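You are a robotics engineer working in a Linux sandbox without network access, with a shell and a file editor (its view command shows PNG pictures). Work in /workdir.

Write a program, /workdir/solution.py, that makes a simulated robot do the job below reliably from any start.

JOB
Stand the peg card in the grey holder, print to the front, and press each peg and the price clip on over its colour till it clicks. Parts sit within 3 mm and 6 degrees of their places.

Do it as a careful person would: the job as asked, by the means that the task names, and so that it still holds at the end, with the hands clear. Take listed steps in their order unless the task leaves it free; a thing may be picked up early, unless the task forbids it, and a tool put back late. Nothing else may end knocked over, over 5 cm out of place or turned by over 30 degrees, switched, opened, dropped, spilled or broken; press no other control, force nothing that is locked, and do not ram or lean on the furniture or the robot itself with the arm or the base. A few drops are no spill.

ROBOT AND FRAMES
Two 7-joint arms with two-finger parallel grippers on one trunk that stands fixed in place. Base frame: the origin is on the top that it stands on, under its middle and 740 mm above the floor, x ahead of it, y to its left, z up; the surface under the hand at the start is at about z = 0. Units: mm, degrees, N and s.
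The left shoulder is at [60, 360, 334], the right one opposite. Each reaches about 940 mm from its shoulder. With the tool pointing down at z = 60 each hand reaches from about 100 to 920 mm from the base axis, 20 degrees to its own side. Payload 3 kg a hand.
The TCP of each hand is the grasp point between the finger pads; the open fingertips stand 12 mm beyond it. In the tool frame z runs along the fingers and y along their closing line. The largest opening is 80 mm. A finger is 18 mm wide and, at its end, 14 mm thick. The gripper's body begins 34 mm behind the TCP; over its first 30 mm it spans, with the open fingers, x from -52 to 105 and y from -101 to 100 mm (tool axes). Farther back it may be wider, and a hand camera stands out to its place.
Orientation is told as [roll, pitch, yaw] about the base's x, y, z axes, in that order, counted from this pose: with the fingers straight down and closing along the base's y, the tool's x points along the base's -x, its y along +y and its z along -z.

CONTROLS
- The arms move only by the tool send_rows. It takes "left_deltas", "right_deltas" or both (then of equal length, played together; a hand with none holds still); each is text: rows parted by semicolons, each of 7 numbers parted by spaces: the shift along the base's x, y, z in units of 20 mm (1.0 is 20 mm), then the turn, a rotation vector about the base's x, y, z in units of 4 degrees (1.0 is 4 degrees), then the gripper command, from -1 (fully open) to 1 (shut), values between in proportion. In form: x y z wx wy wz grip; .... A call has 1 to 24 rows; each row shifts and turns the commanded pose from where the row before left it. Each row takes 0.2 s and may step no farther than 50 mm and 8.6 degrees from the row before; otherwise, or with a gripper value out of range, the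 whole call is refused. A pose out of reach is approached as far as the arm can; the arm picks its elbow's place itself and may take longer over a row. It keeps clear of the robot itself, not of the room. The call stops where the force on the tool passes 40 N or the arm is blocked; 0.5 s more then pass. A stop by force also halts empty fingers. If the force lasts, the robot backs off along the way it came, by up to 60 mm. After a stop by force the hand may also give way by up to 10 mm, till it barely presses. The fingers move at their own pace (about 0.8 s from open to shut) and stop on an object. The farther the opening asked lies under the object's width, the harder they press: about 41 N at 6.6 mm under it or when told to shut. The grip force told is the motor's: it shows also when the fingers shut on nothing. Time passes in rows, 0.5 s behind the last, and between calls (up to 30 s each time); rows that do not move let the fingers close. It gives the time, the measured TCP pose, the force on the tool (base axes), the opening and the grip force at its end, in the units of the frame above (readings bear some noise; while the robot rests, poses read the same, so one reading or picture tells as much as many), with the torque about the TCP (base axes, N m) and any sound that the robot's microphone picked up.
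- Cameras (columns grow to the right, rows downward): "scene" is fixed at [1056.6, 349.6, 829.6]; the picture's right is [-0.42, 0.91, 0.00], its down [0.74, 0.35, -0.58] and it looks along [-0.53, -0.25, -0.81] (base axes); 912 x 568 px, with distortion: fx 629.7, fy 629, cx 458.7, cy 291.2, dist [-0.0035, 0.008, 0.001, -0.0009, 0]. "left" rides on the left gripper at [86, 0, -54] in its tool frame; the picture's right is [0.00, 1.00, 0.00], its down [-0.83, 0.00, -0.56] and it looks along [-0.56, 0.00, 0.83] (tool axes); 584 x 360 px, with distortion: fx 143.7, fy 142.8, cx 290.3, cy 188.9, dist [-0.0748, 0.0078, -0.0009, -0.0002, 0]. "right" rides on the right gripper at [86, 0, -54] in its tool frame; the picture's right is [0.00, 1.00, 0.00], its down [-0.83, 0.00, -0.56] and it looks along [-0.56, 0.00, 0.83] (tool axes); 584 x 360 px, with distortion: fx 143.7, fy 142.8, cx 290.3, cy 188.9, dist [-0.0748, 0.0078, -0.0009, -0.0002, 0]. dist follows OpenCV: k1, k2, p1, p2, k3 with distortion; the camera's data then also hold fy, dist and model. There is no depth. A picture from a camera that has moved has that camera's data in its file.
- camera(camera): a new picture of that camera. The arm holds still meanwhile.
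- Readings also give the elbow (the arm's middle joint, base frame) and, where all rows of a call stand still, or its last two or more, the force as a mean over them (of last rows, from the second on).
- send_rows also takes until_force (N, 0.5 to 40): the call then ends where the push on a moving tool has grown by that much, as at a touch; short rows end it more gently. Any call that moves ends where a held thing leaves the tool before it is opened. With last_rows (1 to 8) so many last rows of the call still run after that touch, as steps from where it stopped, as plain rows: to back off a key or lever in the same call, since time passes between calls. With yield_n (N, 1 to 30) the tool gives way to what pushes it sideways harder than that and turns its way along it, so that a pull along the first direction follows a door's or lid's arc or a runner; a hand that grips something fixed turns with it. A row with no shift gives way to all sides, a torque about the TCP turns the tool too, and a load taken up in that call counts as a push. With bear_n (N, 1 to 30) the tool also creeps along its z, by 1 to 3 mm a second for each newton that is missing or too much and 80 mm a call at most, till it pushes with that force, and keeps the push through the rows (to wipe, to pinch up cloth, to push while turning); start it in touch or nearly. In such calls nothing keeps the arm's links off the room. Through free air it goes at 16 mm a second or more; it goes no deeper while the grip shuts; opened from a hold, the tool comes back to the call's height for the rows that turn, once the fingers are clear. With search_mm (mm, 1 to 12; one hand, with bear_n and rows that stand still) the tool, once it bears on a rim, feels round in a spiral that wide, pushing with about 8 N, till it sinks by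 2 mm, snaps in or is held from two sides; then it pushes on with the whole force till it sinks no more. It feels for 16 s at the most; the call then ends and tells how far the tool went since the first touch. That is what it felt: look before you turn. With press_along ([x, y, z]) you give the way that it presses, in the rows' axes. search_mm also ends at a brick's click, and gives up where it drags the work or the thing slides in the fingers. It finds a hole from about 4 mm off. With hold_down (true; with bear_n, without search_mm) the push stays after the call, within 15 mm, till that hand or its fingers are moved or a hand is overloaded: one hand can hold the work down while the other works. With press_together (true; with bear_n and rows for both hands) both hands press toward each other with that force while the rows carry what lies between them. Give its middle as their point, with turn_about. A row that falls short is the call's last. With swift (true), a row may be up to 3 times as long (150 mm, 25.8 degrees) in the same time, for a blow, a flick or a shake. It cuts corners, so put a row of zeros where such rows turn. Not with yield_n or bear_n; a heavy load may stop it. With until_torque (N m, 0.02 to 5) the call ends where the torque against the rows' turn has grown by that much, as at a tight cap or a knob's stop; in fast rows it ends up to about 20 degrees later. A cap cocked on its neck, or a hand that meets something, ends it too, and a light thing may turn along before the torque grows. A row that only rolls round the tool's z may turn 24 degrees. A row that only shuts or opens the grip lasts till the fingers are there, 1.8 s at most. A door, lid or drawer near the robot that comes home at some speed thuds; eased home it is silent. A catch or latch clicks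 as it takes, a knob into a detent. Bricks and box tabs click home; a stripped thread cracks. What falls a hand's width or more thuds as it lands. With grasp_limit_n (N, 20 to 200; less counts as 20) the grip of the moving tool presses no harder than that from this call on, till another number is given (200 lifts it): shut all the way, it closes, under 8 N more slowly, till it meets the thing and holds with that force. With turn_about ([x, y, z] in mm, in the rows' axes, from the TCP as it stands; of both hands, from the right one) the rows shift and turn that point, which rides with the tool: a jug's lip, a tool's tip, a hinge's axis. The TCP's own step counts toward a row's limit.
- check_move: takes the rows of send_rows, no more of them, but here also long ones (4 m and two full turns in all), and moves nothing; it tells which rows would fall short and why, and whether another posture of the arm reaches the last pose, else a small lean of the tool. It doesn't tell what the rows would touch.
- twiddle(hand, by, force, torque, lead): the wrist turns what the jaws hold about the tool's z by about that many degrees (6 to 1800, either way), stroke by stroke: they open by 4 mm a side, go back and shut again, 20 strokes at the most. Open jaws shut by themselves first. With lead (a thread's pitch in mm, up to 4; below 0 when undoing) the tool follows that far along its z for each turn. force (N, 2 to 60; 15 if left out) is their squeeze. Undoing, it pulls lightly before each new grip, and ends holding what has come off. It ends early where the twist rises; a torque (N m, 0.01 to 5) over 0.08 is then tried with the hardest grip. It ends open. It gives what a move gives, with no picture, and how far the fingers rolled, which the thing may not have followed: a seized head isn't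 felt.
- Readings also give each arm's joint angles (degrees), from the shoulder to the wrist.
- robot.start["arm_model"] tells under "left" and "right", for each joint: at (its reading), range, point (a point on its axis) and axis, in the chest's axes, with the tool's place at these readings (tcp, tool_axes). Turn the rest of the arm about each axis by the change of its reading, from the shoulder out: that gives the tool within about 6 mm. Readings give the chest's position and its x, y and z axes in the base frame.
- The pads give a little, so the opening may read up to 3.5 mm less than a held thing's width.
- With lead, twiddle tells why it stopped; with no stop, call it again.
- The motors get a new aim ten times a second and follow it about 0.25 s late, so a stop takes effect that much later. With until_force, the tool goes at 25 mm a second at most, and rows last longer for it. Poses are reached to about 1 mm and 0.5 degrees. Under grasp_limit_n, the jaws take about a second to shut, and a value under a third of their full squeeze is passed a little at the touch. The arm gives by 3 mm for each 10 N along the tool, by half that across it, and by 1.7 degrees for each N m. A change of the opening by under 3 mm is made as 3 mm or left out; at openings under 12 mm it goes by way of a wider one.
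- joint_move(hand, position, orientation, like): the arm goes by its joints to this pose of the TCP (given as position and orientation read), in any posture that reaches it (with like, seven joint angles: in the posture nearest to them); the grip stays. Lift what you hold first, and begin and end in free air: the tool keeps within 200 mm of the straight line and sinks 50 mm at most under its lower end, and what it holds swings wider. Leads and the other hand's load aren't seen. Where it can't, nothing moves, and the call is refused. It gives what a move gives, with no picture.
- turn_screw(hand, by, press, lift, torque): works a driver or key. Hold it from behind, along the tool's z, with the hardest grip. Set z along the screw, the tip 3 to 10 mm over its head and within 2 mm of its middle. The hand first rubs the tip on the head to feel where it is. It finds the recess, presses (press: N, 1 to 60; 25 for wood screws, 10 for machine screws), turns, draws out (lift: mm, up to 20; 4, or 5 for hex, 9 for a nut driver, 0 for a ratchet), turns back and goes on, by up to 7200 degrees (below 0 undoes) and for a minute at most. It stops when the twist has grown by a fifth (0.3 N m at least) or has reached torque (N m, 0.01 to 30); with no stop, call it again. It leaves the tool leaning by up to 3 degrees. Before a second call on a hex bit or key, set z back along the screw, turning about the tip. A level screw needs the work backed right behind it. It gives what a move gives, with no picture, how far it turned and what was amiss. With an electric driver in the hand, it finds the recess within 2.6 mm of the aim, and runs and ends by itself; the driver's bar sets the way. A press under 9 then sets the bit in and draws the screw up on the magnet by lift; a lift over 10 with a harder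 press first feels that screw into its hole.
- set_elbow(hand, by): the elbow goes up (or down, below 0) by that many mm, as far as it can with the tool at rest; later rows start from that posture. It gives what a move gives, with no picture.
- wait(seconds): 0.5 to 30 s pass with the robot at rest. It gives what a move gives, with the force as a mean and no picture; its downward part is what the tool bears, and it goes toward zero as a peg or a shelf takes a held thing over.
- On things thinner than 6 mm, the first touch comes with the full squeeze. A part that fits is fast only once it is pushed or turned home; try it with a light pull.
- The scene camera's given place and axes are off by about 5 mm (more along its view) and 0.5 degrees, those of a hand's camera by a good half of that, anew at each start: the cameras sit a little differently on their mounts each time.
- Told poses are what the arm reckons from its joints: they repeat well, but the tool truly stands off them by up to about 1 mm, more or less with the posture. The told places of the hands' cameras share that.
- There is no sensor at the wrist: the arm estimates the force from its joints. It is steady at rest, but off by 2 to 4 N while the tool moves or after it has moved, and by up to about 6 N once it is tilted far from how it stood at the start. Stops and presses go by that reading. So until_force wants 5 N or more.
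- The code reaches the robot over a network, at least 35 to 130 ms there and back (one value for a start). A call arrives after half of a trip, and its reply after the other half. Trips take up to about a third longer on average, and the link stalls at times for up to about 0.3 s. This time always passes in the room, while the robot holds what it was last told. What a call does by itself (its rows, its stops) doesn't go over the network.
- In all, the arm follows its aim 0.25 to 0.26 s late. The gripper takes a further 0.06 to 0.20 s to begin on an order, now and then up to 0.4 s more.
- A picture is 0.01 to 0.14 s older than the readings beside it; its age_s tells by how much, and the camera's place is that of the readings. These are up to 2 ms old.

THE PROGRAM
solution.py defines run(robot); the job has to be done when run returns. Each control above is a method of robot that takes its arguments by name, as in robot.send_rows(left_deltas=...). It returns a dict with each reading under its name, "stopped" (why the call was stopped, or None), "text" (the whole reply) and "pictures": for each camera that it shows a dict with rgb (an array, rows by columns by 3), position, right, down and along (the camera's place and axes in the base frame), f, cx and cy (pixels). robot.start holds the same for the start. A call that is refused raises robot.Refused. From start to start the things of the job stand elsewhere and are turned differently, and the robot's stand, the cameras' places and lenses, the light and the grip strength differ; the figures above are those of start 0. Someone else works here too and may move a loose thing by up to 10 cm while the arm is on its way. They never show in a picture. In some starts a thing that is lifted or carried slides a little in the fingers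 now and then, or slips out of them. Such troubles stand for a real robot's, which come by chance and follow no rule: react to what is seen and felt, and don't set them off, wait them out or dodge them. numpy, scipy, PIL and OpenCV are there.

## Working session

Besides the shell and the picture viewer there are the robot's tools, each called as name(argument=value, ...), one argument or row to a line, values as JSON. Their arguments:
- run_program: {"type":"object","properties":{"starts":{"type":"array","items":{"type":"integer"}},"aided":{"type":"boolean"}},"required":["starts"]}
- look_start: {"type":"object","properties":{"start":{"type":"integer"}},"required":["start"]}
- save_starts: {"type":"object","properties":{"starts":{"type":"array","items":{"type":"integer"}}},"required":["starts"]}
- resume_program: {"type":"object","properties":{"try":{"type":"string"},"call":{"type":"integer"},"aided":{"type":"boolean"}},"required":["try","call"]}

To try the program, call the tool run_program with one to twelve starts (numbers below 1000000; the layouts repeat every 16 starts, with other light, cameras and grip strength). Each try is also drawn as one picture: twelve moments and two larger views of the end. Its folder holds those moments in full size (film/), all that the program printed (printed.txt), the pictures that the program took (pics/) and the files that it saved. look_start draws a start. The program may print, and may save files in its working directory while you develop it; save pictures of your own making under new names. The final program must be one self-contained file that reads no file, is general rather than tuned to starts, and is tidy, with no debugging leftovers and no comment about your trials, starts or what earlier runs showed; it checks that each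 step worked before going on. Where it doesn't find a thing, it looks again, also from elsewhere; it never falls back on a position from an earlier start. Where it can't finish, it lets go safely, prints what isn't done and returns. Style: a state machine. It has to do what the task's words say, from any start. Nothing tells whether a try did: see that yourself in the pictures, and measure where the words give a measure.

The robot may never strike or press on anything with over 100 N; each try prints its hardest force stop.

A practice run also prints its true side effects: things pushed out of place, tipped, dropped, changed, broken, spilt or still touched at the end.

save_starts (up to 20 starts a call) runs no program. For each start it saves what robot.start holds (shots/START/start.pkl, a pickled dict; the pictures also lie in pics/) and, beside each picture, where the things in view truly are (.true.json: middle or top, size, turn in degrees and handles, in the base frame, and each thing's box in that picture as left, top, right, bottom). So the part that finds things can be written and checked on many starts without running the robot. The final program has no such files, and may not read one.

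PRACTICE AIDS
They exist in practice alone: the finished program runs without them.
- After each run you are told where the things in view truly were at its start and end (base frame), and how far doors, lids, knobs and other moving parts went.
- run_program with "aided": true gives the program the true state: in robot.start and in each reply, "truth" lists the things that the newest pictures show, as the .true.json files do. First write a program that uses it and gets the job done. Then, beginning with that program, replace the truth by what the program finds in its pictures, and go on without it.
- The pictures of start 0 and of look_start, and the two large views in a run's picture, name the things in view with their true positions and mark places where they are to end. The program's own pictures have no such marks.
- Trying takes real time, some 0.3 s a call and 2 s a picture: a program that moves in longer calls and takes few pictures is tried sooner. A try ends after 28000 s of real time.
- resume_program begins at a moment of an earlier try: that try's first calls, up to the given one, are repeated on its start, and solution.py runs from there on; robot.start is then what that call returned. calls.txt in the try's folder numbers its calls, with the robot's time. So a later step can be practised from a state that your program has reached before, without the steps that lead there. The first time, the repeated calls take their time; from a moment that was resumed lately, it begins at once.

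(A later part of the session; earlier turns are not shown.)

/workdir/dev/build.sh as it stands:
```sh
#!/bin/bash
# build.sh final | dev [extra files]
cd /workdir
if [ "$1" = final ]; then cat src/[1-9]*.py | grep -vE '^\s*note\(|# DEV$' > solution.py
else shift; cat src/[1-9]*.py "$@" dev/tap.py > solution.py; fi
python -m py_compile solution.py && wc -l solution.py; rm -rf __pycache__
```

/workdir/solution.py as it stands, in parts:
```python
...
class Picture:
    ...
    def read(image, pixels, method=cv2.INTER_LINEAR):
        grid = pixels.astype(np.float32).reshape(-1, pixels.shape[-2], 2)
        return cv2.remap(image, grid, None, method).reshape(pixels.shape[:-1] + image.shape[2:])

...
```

run_program(
  starts=[6408,6409,6410,6411,6412,6413,6414,6415,6416,6417,6419,6420],
)

```text
start 6408: the program ran to its end; ended at 553 s after 477 calls; force stops 0; side effects: none; picture: runs/032_start6408/film.png
truly, at the start (base frame, mm): peg card middle [578.0, 8.0, 65.0], turned -1.0 degrees; red peg middle [331.0, -298.0, 46.0], turned -32.0 degrees; yellow peg middle [178.0, -203.0, 46.0], turned -32.0 degrees; green peg middle [674.0, -194.0, 46.0], turned -7.0 degrees; blue peg middle [603.0, -186.0, 46.0], turned -7.0 degrees; red peg middle [710.0, -198.0, 46.0], turned -7.0 degrees; yellow peg middle [270.0, -260.0, 46.0], turned -32.0 degrees; green peg middle [209.0, -222.0, 46.0], turned -32.0 degrees; blue peg middle [567.0, -182.0, 46.0], turned -7.0 degrees; red peg middle [639.0, -190.0, 46.0], turned -7.0 degrees; yellow peg middle [239.0, -241.0, 46.0], turned -32.0 degrees; green peg middle [746.0, -202.0, 46.0], turned -7.0 degrees; blue peg middle [301.0, -279.0, 46.0], turned -32.0 degrees; price clip middle [788.0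, 6.0, 38.0], turned -28.0 degrees; card rest middle [578.0, 8.0, 14.0], turned -1.0 degrees; leaflet middle [391.0, 170.0, 133.0], turned -5.0 degrees
truly, at the end (base frame, mm): peg card middle [501.0, -100.0, 63.0], turned 0.0 degrees; red peg middle [451.0, -100.0, 109.0], turned 0.0 degrees; yellow peg middle [556.0, -100.0, 109.0], turned 0.0 degrees; green peg middle [409.0, -100.0, 109.0], turned 0.0 degrees; blue peg middle [514.0, -100.0, 109.0], turned -180.0 degrees; red peg middle [366.0, -100.0, 109.0], turned 0.0 degrees; yellow peg middle [388.0, -100.0, 109.0], turned 0.0 degrees; green peg middle [578.0, -100.0, 109.0], turned 0.0 degrees; blue peg middle [598.0, -100.0, 109.0], turned 0.0 degrees; red peg middle [535.0, -100.0, 109.0], turned 0.0 degrees; yellow peg middle [472.0, -100.0, 109.0], turned 0.0 degrees; green peg middle [493.0, -100.0, 109.0], turned -1.0 degrees; blue peg middle [429.0, -100.0, 109.0], turned -1.0 degrees; price clip middle [629.0, -100.0, 117.0], turned 0.0 degrees; leaflet middle [391.0, 170.0, 133.0], turned -5.0 degrees

start 6409: the program ran to its end; ended at 493 s after 415 calls; force stops 0; side effects: none; picture: runs/032_start6409/film.png
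truly, at the start (base frame, mm): peg card middle [445.0, 74.0, 65.0], turned 2.0 degrees; red peg middle [330.0, -204.0, 46.0], turned -15.0 degrees; yellow peg middle [156.0, -158.0, 46.0], turned -15.0 degrees; green peg middle [733.0, -148.0, 46.0], turned 12.0 degrees; blue peg middle [662.0, -163.0, 46.0], turned 12.0 degrees; red peg middle [768.0, -141.0, 46.0], turned 12.0 degrees; yellow peg middle [261.0, -185.0, 46.0], turned -15.0 degrees; green peg middle [191.0, -167.0, 46.0], turned -15.0 degrees; blue peg middle [627.0, -171.0, 46.0], turned 12.0 degrees; red peg middle [697.0, -156.0, 46.0], turned 12.0 degrees; yellow peg middle [226.0, -176.0, 46.0], turned -15.0 degrees; green peg middle [803.0, -133.0, 46.0], turned 12.0 degrees; blue peg middle [296.0, -194.0, 46.0], turned -15.0 degrees; price clip middle [704.0, 13.0, 38.0], turned -15.0 degrees; leaflet middle [536.0, 273.0, 133.0], turned -4.0 degrees; card rest middle [445.0, 74.0, 14.0], turned 2.0 degrees
truly, at the end (base frame, mm): peg card middle [399.0, -50.0, 63.0], turned 0.0 degrees; red peg middle [349.0, -50.0, 109.0], turned 0.0 degrees; yellow peg middle [454.0, -50.0, 109.0], turned 0.0 degrees; green peg middle [308.0, -50.0, 109.0], turned 0.0 degrees; blue peg middle [496.0, -50.0, 109.0], turned 0.0 degrees; red peg middle [265.0, -50.0, 109.0], turned 0.0 degrees; yellow peg middle [286.0, -50.0, 109.0], turned 0.0 degrees; green peg middle [475.0, -50.0, 109.0], turned 0.0 degrees; blue peg middle [412.0, -50.0, 109.0], turned -1.0 degrees; red peg middle [433.0, -50.0, 109.0], turned 0.0 degrees; yellow peg middle [370.0, -50.0, 109.0], turned 0.0 degrees; green peg middle [391.0, -50.0, 109.0], turned 0.0 degrees; blue peg middle [328.0, -50.0, 109.0], turned 0.0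 degrees; price clip middle [527.0, -50.0, 117.0], turned 0.0 degrees; leaflet middle [536.0, 273.0, 133.0], turned -4.0 degrees

start 6410: the program ran to its end; ended at 484 s after 417 calls; force stops 0; side effects: none; picture: runs/032_start6410/film.png
truly, at the start (base frame, mm): peg card middle [391.0, 23.0, 65.0], turned -5.0 degrees; red peg middle [361.0, -151.0, 46.0], turned 5.0 degrees; yellow peg middle [182.0, -168.0, 46.0], turned 5.0 degrees; green peg middle [807.0, -155.0, 46.0], turned -11.0 degrees; blue peg middle [737.0, -141.0, 46.0], turned -11.0 degrees; red peg middle [843.0, -162.0, 46.0], turned -11.0 degrees; yellow peg middle [290.0, -158.0, 46.0], turned 5.0 degrees; green peg middle [218.0, -165.0, 46.0], turned 5.0 degrees; blue peg middle [701.0, -134.0, 46.0], turned -11.0 degrees; red peg middle [772.0, -148.0, 46.0], turned -11.0 degrees; yellow peg middle [254.0, -162.0, 46.0], turned 5.0 degrees; green peg middle [878.0, -169.0, 46.0], turned -11.0 degrees; blue peg middle [326.0, -155.0, 46.0], turned 5.0 degrees; price clip middle [667.0, 46.0, 38.0], turned 34.0 degrees; leaflet middle [434.0, 249.0, 133.0], turned 4.0 degrees; clip rail middle [667.0, 46.0, 15.0], turned 34.0 degrees
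truly, at the end (base frame, mm): peg card middle [500.0, -50.0, 63.0], turned 0.0 degrees; red peg middle [534.0, -50.0, 109.0], turned 0.0 degrees; yellow peg middle [555.0, -50.0, 109.0], turned 0.0 degrees; green peg middle [408.0, -50.0, 109.0], turned 0.0 degrees; blue peg middle [597.0, -50.0, 109.0], turned 0.0 degrees; red peg middle [450.0, -50.0, 109.0], turned 0.0 degrees; yellow peg middle [387.0, -50.0, 109.0], turned 0.0 degrees; green peg middle [492.0, -50.0, 109.0], turned 0.0 degrees; blue peg middle [513.0, -50.0, 109.0], turned 0.0 degrees; red peg middle [366.0, -50.0, 109.0], turned 0.0 degrees; yellow peg middle [470.0, -50.0, 109.0], turned 0.0 degrees; green peg middle [575.0, -50.0, 109.0], turned 0.0 degrees; blue peg middle [429.0, -50.0, 109.0], turned 0.0 degrees; price clip middle [628.0, -50.0, 117.0], turned 0.0 degrees; leaflet middle [434.0, 249.0, 133.0], turned 4.0 degrees

start 6411: the program ran to its end; ended at 503 s after 450 calls; force stops 0; side effects: none; picture: runs/032_start6411/film.png
truly, at the start (base frame, mm): peg card middle [531.0, 67.0, 65.0], turned -18.0 degrees; red peg middle [429.0, -166.0, 46.0], turned -17.0 degrees; yellow peg middle [257.0, -114.0, 46.0], turned -17.0 degrees; green peg middle [709.0, -179.0, 46.0], turned -9.0 degrees; blue peg middle [638.0, -168.0, 46.0], turned -9.0 degrees; red peg middle [744.0, -184.0, 46.0], turned -9.0 degrees; yellow peg middle [360.0, -145.0, 46.0], turned -17.0 degrees; green peg middle [291.0, -125.0, 46.0], turned -17.0 degrees; blue peg middle [602.0, -163.0, 46.0], turned -9.0 degrees; red peg middle [673.0, -174.0, 46.0], turned -9.0 degrees; yellow peg middle [326.0, -135.0, 46.0], turned -17.0 degrees; green peg middle [780.0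, -190.0, 46.0], turned -9.0 degrees; blue peg middle [395.0, -156.0, 46.0], turned -17.0 degrees; price clip middle [741.0, -49.0, 38.0], turned 18.0 degrees; leaflet middle [615.0, 289.0, 133.0], turned -2.0 degrees; card rest middle [531.0, 67.0, 14.0], turned -18.0 degrees
truly, at the end (base frame, mm): peg card middle [501.0, -50.0, 63.0], turned 0.0 degrees; red peg middle [367.0, -50.0, 109.0], turned 0.0 degrees; yellow peg middle [388.0, -50.0, 109.0], turned 0.0 degrees; green peg middle [494.0, -50.0, 109.0], turned 0.0 degrees; blue peg middle [515.0, -50.0, 109.0], turned 0.0 degrees; red peg middle [535.0, -50.0, 109.0], turned 0.0 degrees; yellow peg middle [472.0, -50.0, 109.0], turned 0.0 degrees; green peg middle [409.0, -50.0, 109.0], turned 0.0 degrees; blue peg middle [430.0, -50.0, 109.0], turned 0.0 degrees; red peg middle [451.0, -50.0, 109.0], turned 0.0 degrees; yellow peg middle [556.0, -50.0, 109.0], turned 0.0 degrees; green peg middle [576.0, -50.0, 109.0], turned 0.0 degrees; blue peg middle [599.0, -51.0, 110.0], turned 0.0 degrees; price clip middle [629.0, -50.0, 117.0], turned 0.0 degrees; leaflet middle [615.0, 289.0, 133.0], turned -2.0 degrees

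start 6412: the program ran to its end; ended at 564 s after 456 calls; force stops 0; side effects: none; picture: runs/032_start6412/film.png
truly, at the start (base frame, mm): peg card middle [446.0, 35.0, 65.0], turned -5.0 degrees; red peg middle [333.0, -142.0, 46.0], turned 19.0 degrees; yellow peg middle [162.0, -200.0, 46.0], turned 19.0 degrees; green peg middle [691.0, -198.0, 46.0], turned -31.0 degrees; blue peg middle [629.0, -162.0, 46.0], turned -31.0 degrees; red peg middle [722.0, -217.0, 46.0], turned -31.0 degrees; yellow peg middle [265.0, -165.0, 46.0], turned 19.0 degrees; green peg middle [196.0, -188.0, 46.0], turned 19.0 degrees; blue peg middle [598.0, -144.0, 46.0], turned -31.0 degrees; red peg middle [660.0, -180.0, 46.0], turned -31.0 degrees; yellow peg middle [230.0, -177.0, 46.0], turned 19.0 degrees; green peg middle [753.0, -235.0, 46.0], turned -31.0 degrees; blue peg middle [299.0, -154.0, 46.0], turned 19.0 degrees; price clip middle [679.0, -57.0, 38.0], turned 15.0 degrees; card rest middle [446.0, 35.0, 14.0], turned -5.0 degrees; clip rail middle [679.0, -57.0, 15.0], turned 15.0 degrees
truly, at the end (base frame, mm): peg card middle [400.0, -50.0, 63.0], turned 0.0 degrees; red peg middle [434.0, -50.0, 109.0], turned 0.0 degrees; yellow peg middle [371.0, -49.0, 109.0], turned 0.0 degrees; green peg middle [308.0, -49.0, 109.0], turned 0.0 degrees; blue peg middle [413.0, -49.0, 109.0], turned 0.0 degrees; red peg middle [350.0, -49.0, 109.0], turned 0.0 degrees; yellow peg middle [456.0, -50.0, 110.0], turned 0.0 degrees; green peg middle [476.0, -50.0, 109.0], turned 0.0 degrees; blue peg middle [329.0, -49.0, 109.0], turned -1.0 degrees; red peg middle [266.0, -49.0, 109.0], turned 0.0 degrees; yellow peg middle [287.0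, -49.0, 109.0], turned 0.0 degrees; green peg middle [392.0, -49.0, 109.0], turned 0.0 degrees; blue peg middle [497.0, -50.0, 109.0], turned 180.0 degrees; price clip middle [528.0, -50.0, 117.0], turned 0.0 degrees; leaflet middle [444.0, 339.0, 133.0], turned -6.0 degrees

start 6413: the program ran to its end; ended at 485 s after 413 calls; force stops 0; side effects: none; picture: runs/032_start6413/film.png
truly, at the start (base frame, mm): peg card middle [496.0, 48.0, 65.0], turned -4.0 degrees; red peg middle [459.0, -199.0, 46.0], turned 36.0 degrees; yellow peg middle [313.0, -305.0, 46.0], turned 36.0 degrees; green peg middle [812.0, -163.0, 46.0], turned 27.0 degrees; blue peg middle [748.0, -195.0, 46.0], turned 27.0 degrees; red peg middle [845.0, -147.0, 46.0], turned 27.0 degrees; yellow peg middle [401.0, -241.0, 46.0], turned 36.0 degrees; green peg middle [342.0, -284.0, 46.0], turned 36.0 degrees; blue peg middle [716.0, -212.0, 46.0], turned 27.0 degrees; red peg middle [780.0, -179.0, 46.0], turned 27.0 degrees; yellow peg middle [371.0, -262.0, 46.0], turned 36.0 degrees; green peg middle [877.0, -130.0, 46.0], turned 27.0 degrees; blue peg middle [430.0, -220.0, 46.0], turned 36.0 degrees; price clip middle [767.0, 30.0, 38.0], turned -15.0 degrees; leaflet middle [531.0, 279.0, 133.0], turned -19.0 degrees; card rest middle [496.0, 48.0, 14.0], turned -4.0 degrees
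truly, at the end (base frame, mm): peg card middle [551.0, -50.0, 63.0], turned 0.0 degrees; red peg middle [417.0, -50.0, 109.0], turned 1.0 degrees; yellow peg middle [437.0, -50.0, 109.0], turned 0.0 degrees; green peg middle [542.0, -50.0, 109.0], turned 1.0 degrees; blue peg middle [479.0, -50.0, 109.0], turned 0.0 degrees; red peg middle [586.0, -50.0, 109.0], turned 0.0 degrees; yellow peg middle [522.0, -50.0, 109.0], turned 0.0 degrees; green peg middle [459.0, -50.0, 109.0], turned 0.0 degrees; blue peg middle [563.0, -50.0, 109.0], turned 0.0 degrees; red peg middle [500.0, -50.0, 109.0], turned 0.0 degrees; yellow peg middle [606.0, -50.0, 109.0], turned 0.0 degrees; green peg middle [627.0, -50.0, 109.0], turned 0.0 degrees; blue peg middle [648.0, -50.0, 109.0], turned 0.0 degrees; price clip middle [679.0, -50.0, 117.0], turned 0.0 degrees; leaflet middle [531.0, 279.0, 133.0], turned -19.0 degrees

start 6414: the program ran to its end; ended at 532 s after 452 calls; force stops 0; side effects: none; picture: runs/032_start6414/film.png
truly, at the start (base frame, mm): peg card middle [600.0, -18.0, 65.0], turned -176.0 degrees; red peg middle [619.0, 160.0, 46.0], turned -151.0 degrees; yellow peg middle [777.0, 246.0, 46.0], turned -151.0 degrees; green peg middle [240.0, 236.0, 46.0], turned 142.0 degrees; blue peg middle [297.0, 192.0, 46.0], turned 142.0 degrees; red peg middle [211.0, 258.0, 46.0], turned 142.0 degrees; yellow peg middle [682.0, 194.0, 46.0], turned -151.0 degrees; green peg middle [746.0, 229.0, 46.0], turned -151.0 degrees; blue peg middle [325.0, 170.0, 46.0], turned 142.0 degrees; red peg middle [268.0, 214.0, 46.0], turned 142.0 degrees; yellow peg middle [714.0, 212.0, 46.0], turned -151.0 degrees; green peg middle [183.0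, 280.0, 46.0], turned 142.0 degrees; blue peg middle [651.0, 177.0, 46.0], turned -151.0 degrees; price clip middle [229.0, 78.0, 38.0], turned 171.0 degrees; leaflet middle [373.0, -209.0, 133.0], turned 173.0 degrees; card rest middle [600.0, -18.0, 14.0], turned -176.0 degrees
truly, at the end (base frame, mm): peg card middle [501.0, 50.0, 63.0], turned 180.0 degrees; red peg middle [466.0, 50.0, 109.0], turned -180.0 degrees; yellow peg middle [613.0, 50.0, 109.0], turned -180.0 degrees; green peg middle [592.0, 50.0, 109.0], turned 180.0 degrees; blue peg middle [571.0, 50.0, 109.0], turned -179.0 degrees; red peg middle [550.0, 50.0, 109.0], turned 180.0 degrees; yellow peg middle [445.0, 50.0, 109.0], turned 180.0 degrees; green peg middle [508.0, 50.0, 109.0], turned 180.0 degrees; blue peg middle [404.0, 50.0, 109.0], turned -179.0 degrees; red peg middle [634.0, 50.0, 109.0], turned -180.0 degrees; yellow peg middle [529.0, 50.0, 109.0], turned 180.0 degrees; green peg middle [424.0, 50.0, 109.0], turned 180.0 degrees; blue peg middle [487.0, 50.0, 109.0], turned 180.0 degrees; price clip middle [373.0, 50.0, 117.0], turned -180.0 degrees; leaflet middle [373.0, -209.0, 133.0], turned 173.0 degrees

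start 6415: the program ran to its end; ended at 453 s after 405 calls; force stops 0; side effects: none; picture: runs/032_start6415/film.png
truly, at the start (base frame, mm): peg card middle [443.0, 57.0, 65.0], turned -20.0 degrees; red peg middle [384.0, -172.0, 46.0], turned 13.0 degrees; yellow peg middle [208.0, -213.0, 46.0], turned 13.0 degrees; green peg middle [709.0, -185.0, 46.0], turned 12.0 degrees; blue peg middle [639.0, -200.0, 46.0], turned 12.0 degrees; red peg middle [744.0, -178.0, 46.0], turned 12.0 degrees; yellow peg middle [313.0, -189.0, 46.0], turned 13.0 degrees; green peg middle [243.0, -205.0, 46.0], turned 13.0 degrees; blue peg middle [603.0, -208.0, 46.0], turned 12.0 degrees; red peg middle [674.0, -193.0, 46.0], turned 12.0 degrees; yellow peg middle [278.0, -197.0, 46.0], turned 13.0 degrees; green peg middle [779.0, -170.0, 46.0], turned 12.0 degrees; blue peg middle [348.0, -180.0, 46.0], turned 13.0 degrees; price clip middle [788.0, 42.0, 38.0], turned 27.0 degrees; leaflet middle [466.0, 317.0, 133.0], turned -19.0 degrees; card rest middle [443.0, 57.0, 14.0], turned -20.0 degrees
truly, at the end (base frame, mm): peg card middle [500.0, -50.0, 63.0], turned 0.0 degrees; red peg middle [449.0, -50.0, 109.0], turned 0.0 degrees; yellow peg middle [470.0, -50.0, 109.0], turned 1.0 degrees; green peg middle [491.0, -50.0, 109.0], turned 0.0 degrees; blue peg middle [512.0, -50.0, 109.0], turned 1.0 degrees; red peg middle [365.0, -50.0, 109.0], turned 0.0 degrees; yellow peg middle [387.0, -50.0, 109.0], turned 0.0 degrees; green peg middle [407.0, -50.0, 109.0], turned 0.0 degrees; blue peg middle [596.0, -50.0, 109.0], turned 0.0 degrees; red peg middle [533.0, -50.0, 110.0], turned 0.0 degrees; yellow peg middle [553.0, -50.0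, 110.0], turned 0.0 degrees; green peg middle [575.0, -50.0, 110.0], turned 0.0 degrees; blue peg middle [428.0, -50.0, 109.0], turned 0.0 degrees; price clip middle [628.0, -50.0, 117.0], turned 0.0 degrees; leaflet middle [466.0, 317.0, 133.0], turned -19.0 degrees

start 6416: the program ran to its end; ended at 581 s after 490 calls; force stops 0; side effects: none; picture: runs/032_start6416/film.png
truly, at the start (base frame, mm): peg card middle [466.0, -31.0, 65.0], turned 173.0 degrees; red peg middle [685.0, 178.0, 46.0], turned -168.0 degrees; yellow peg middle [861.0, 215.0, 46.0], turned -168.0 degrees; green peg middle [203.0, 229.0, 46.0], turned 172.0 degrees; blue peg middle [274.0, 219.0, 46.0], turned 172.0 degrees; red peg middle [167.0, 234.0, 46.0], turned 172.0 degrees; yellow peg middle [756.0, 193.0, 46.0], turned -168.0 degrees; green peg middle [826.0, 208.0, 46.0], turned -168.0 degrees; blue peg middle [310.0, 214.0, 46.0], turned 172.0 degrees; red peg middle [239.0, 224.0, 46.0], turned 172.0 degrees; yellow peg middle [791.0, 200.0, 46.0], turned -168.0 degrees; green peg middle [132.0, 239.0, 46.0], turned 172.0 degrees; blue peg middle [720.0, 185.0, 46.0], turned -168.0 degrees; price clip middle [312.0, 114.0, 38.0], turned -174.0 degrees; leaflet middle [474.0, -225.0, 133.0], turned 169.0 degrees; card rest middle [466.0, -31.0, 14.0], turned 173.0 degrees
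truly, at the end (base frame, mm): peg card middle [500.0, 50.0, 63.0], turned 180.0 degrees; red peg middle [549.0, 50.0, 110.0], turned 179.0 degrees; yellow peg middle [444.0, 50.0, 109.0], turned 179.0 degrees; green peg middle [508.0, 50.0, 109.0], turned 180.0 degrees; blue peg middle [487.0, 50.0, 109.0], turned 180.0 degrees; red peg middle [466.0, 50.0, 109.0], turned 180.0 degrees; yellow peg middle [613.0, 50.0, 109.0], turned -180.0 degrees; green peg middle [592.0, 50.0, 109.0], turned 180.0 degrees; blue peg middle [570.0, 50.0, 110.0], turned -180.0 degrees; red peg middle [633.0, 50.0, 109.0], turned 180.0 degrees; yellow peg middle [529.0, 50.0, 109.0], turned 180.0 degrees; green peg middle [423.0, 50.0, 109.0], turned -180.0 degrees; blue peg middle [403.0, 50.0, 109.0], turned 180.0 degrees; price clip middle [372.0, 50.0, 117.0], turned 180.0 degrees; leaflet middle [474.0, -225.0, 133.0], turned 169.0 degrees

start 6417: the program ran to its end; ended at 545 s after 435 calls; force stops 0; side effects: none; picture: runs/032_start6417/film.png
truly, at the start (base frame, mm): peg card middle [526.0, 59.0, 65.0], turned 5.0 degrees; red peg middle [288.0, -172.0, 46.0], turned 5.0 degrees; yellow peg middle [109.0, -187.0, 46.0], turned 5.0 degrees; green peg middle [732.0, -201.0, 46.0], turned -26.0 degrees; blue peg middle [667.0, -169.0, 46.0], turned -26.0 degrees; red peg middle [764.0, -217.0, 46.0], turned -26.0 degrees; yellow peg middle [216.0, -178.0, 46.0], turned 5.0 degrees; green peg middle [145.0, -184.0, 46.0], turned 5.0 degrees; blue peg middle [635.0, -153.0, 46.0], turned -26.0 degrees; red peg middle [700.0, -185.0, 46.0], turned -26.0 degrees; yellow peg middle [181.0, -181.0, 46.0], turned 5.0 degrees; green peg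 middle [796.0, -233.0, 46.0], turned -26.0 degrees; blue peg middle [252.0, -175.0, 46.0], turned 5.0 degrees; price clip middle [826.0, 39.0, 38.0], turned 4.0 degrees; leaflet middle [575.0, 236.0, 133.0], turned -7.0 degrees; card rest middle [526.0, 59.0, 14.0], turned 5.0 degrees
truly, at the end (base frame, mm): peg card middle [500.0, -50.0, 63.0], turned 0.0 degrees; red peg middle [367.0, -50.0, 109.0], turned -1.0 degrees; yellow peg middle [554.0, -50.0, 109.0], turned 0.0 degrees; green peg middle [407.0, -50.0, 109.0], turned 0.0 degrees; blue peg middle [428.0, -50.0, 110.0], turned 0.0 degrees; red peg middle [533.0, -50.0, 109.0], turned 0.0 degrees; yellow peg middle [387.0, -50.0, 109.0], turned 0.0 degrees; green peg middle [575.0, -50.0, 109.0], turned -1.0 degrees; blue peg middle [597.0, -50.0, 109.0], turned 0.0 degrees; red peg middle [450.0, -50.0, 109.0], turned 0.0 degrees; yellow peg middle [470.0, -50.0, 109.0], turned 0.0 degrees; green peg middle [491.0, -50.0, 109.0], turned 0.0 degrees; blue peg middle [512.0, -50.0, 109.0], turned 0.0 degrees; price clip middle [628.0, -50.0, 117.0], turned 0.0 degrees; leaflet middle [575.0, 236.0, 133.0], turned -7.0 degrees

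start 6419: the program ran to its end; ended at 718 s after 559 calls; force stops 0; side effects: none; picture: runs/032_start6419/film.png
truly, at the start (base frame, mm): peg card middle [466.0, -2.0, 65.0], turned 10.0 degrees; red peg middle [481.0, -215.0, 46.0], turned -9.0 degrees; yellow peg middle [303.0, -187.0, 46.0], turned -9.0 degrees; green peg middle [774.0, -193.0, 46.0], turned 5.0 degrees; blue peg middle [702.0, -199.0, 46.0], turned 5.0 degrees; red peg middle [810.0, -189.0, 46.0], turned 5.0 degrees; yellow peg middle [410.0, -204.0, 46.0], turned -9.0 degrees; green peg middle [338.0, -192.0, 46.0], turned -9.0 degrees; blue peg middle [666.0, -203.0, 46.0], turned 5.0 degrees; red peg middle [738.0, -196.0, 46.0], turned 5.0 degrees; yellow peg middle [374.0, -198.0, 46.0], turned -9.0 degrees; green peg middle [845.0, -186.0, 46.0], turned 5.0 degrees; blue peg middle [445.0, -209.0, 46.0], turned -9.0 degrees; price clip middle [812.0, -4.0, 38.0], turned 32.0 degrees; leaflet middle [517.0, 275.0, 133.0], turned 20.0 degrees; peg rail middle [392.0, -201.0, 15.0], turned -9.0 degrees
truly, at the end (base frame, mm): peg card middle [550.0, -100.0, 63.0], turned 0.0 degrees; red peg middle [583.0, -100.0, 109.0], turned 0.0 degrees; yellow peg middle [437.0, -100.0, 109.0], turned 0.0 degrees; green peg middle [542.0, -100.0, 109.0], turned 0.0 degrees; blue peg middle [563.0, -100.0, 109.0], turned -179.0 degrees; red peg middle [416.0, -100.0, 109.0], turned 0.0 degrees; yellow peg middle [606.0, -100.0, 109.0], turned 0.0 degrees; green peg middle [457.0, -100.0, 109.0], turned 0.0 degrees; blue peg middle [647.0, -100.0, 109.0], turned 1.0 degrees; red peg middle [500.0, -100.0, 109.0], turned 0.0 degrees; yellow peg middle [521.0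, -100.0, 109.0], turned 0.0 degrees; green peg middle [626.0, -100.0, 109.0], turned 0.0 degrees; blue peg middle [479.0, -100.0, 109.0], turned 0.0 degrees; price clip middle [678.0, -100.0, 117.0], turned 0.0 degrees; leaflet middle [517.0, 275.0, 133.0], turned 20.0 degrees
slide_on: the left hand did not arrive: stopped in row 12 (left hand): the held thing left the tool; the commanded pose is now the measured one

start 6420: the program ran to its end; ended at 499 s after 422 calls; force stops 0; side effects: none; picture: runs/032_start6420/film.png
truly, at the start (base frame, mm): peg card middle [569.0, 50.0, 65.0], turned 2.0 degrees; red peg middle [268.0, -222.0, 46.0], turned -37.0 degrees; yellow peg middle [126.0, -112.0, 46.0], turned -37.0 degrees; green peg middle [768.0, -185.0, 46.0], turned 29.0 degrees; blue peg middle [705.0, -219.0, 46.0], turned 29.0 degrees; red peg middle [800.0, -167.0, 46.0], turned 29.0 degrees; yellow peg middle [211.0, -178.0, 46.0], turned -37.0 degrees; green peg middle [154.0, -134.0, 46.0], turned -37.0 degrees; blue peg middle [673.0, -237.0, 46.0], turned 29.0 degrees; red peg middle [736.0, -202.0, 46.0], turned 29.0 degrees; yellow peg middle [183.0, -156.0, 46.0], turned -37.0 degrees; green peg middle [831.0, -150.0, 46.0], turned 29.0 degrees; blue peg middle [240.0, -200.0, 46.0], turned -37.0 degrees; price clip middle [732.0, -13.0, 38.0], turned -19.0 degrees; card rest middle [569.0, 50.0, 14.0], turned 2.0 degrees; leaflet middle [583.0, 253.0, 133.0], turned -12.0 degrees
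truly, at the end (base frame, mm): peg card middle [501.0, -50.0, 63.0], turned 0.0 degrees; red peg middle [536.0, -50.0, 109.0], turned 0.0 degrees; yellow peg middle [389.0, -50.0, 109.0], turned 0.0 degrees; green peg middle [410.0, -50.0, 109.0], turned 1.0 degrees; blue peg middle [431.0, -50.0, 109.0], turned -1.0 degrees; red peg middle [452.0, -50.0, 109.0], turned 0.0 degrees; yellow peg middle [472.0, -50.0, 109.0], turned 0.0 degrees; green peg middle [494.0, -50.0, 109.0], turned 0.0 degrees; blue peg middle [599.0, -50.0, 109.0], turned 0.0 degrees; red peg middle [367.0, -50.0, 109.0], turned 0.0 degrees; yellow peg middle [556.0, -50.0, 109.0], turned 0.0 degrees; green peg middle [578.0, -50.0, 109.0], turned 0.0 degrees; blue peg middle [514.0, -50.0, 109.0], turned 0.0 degrees; price clip middle [629.0, -50.0, 117.0], turned 0.0 degrees; leaflet middle [583.0, 253.0, 133.0], turned -12.0 degrees
```

```bash
cd /workdir && dev/build.sh final && wc -l solution.py && awk 'length>120' solution.py | head && grep -n -i -E 'note\(|DEV|truth|debug|open\(|pickle|imwrite|\.save' solution.py | head -20; python -c "import ast;ast.parse(open('solution.py').read())"; python dev/rep.py 032 2>&1 | tail -40
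```

```text
1805 solution.py
1805 solution.py
032_start6408 L8 calls 477 surv 1 regrip 2 clicked 13 sup 0.80 worst [0.6 0.2 0.4 0.6 0.5 0.3] leansup 0.91 [('', 0.29)]
032_start6409 L9 calls 415 surv 1 regrip 0 clicked 13 sup 0.78 worst [1.  0.4 0.5 0.5 1.5 0.2] leansup 0.81 [('', 0.08)]
032_start6410 L10 calls 417 surv 1 regrip 1 clicked 13 sup 0.81 worst [1.1 0.3 0.2 0.7 0.7 0.3] leansup 0.91 [('', -0.0)]
032_start6411 L11 calls 450 surv 1 regrip 2 clicked 13 sup 0.84 worst [1.  0.4 0.9 0.7 0.7 0.2] leansup 0.86 [('', 0.41)]
032_start6412 L12 calls 456 surv 1 regrip 2 clicked 13 sup 0.83 worst [1.1 0.6 0.7 0.5 1.  0.2] leansup 0.9 [('', 0.07)]
032_start6413 L13 calls 413 surv 1 regrip 0 clicked 13 sup 0.85 worst [0.7 0.6 0.7 0.6 0.5 0.3] leansup 0.86 [('', 0.26)]
032_start6414 L14 calls 452 surv 1 regrip 2 clicked 13 sup 0.84 worst [0.7 0.4 0.4 0.4 1.  0.3] leansup 0.81 [('', 0.27)]
032_start6415 L15 calls 405 surv 1 regrip 0 clicked 13 sup 0.83 worst [0.8 0.4 1.  0.5 1.4 0.4] leansup 0.86 [('', 0.33)]
032_start6416 L0 calls 490 surv 1 regrip 2 clicked 13 sup 0.84 worst [1.  0.4 1.  0.4 1.2 0.3] leansup 0.87 [('', -0.01)]
032_start6417 L1 calls 435 surv 1 regrip 0 clicked 13 sup 0.84 worst [1.  0.7 1.1 0.4 1.2 0.3] leansup 0.86 [('', 0.07)]
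032_start6419 L3 calls 559 surv 2 regrip 3 clicked 13 sup 0.83 worst [0.8 0.5 0.5 0.6 2.8 0.3] leansup 0.84 [('', 0.35)]
     #204 thud
     #204 TROUBLE the left hand did not arrive: stopped in row 12 (left hand): the held thing left the tool; the commanded pose is now the measured one
032_start6420 L4 calls 422 surv 1 regrip 0 clicked 13 sup 0.78 worst [0.4 0.4 0.5 0.5 0.8 0.2] leansup 0.84 [('', 0.39)]
```

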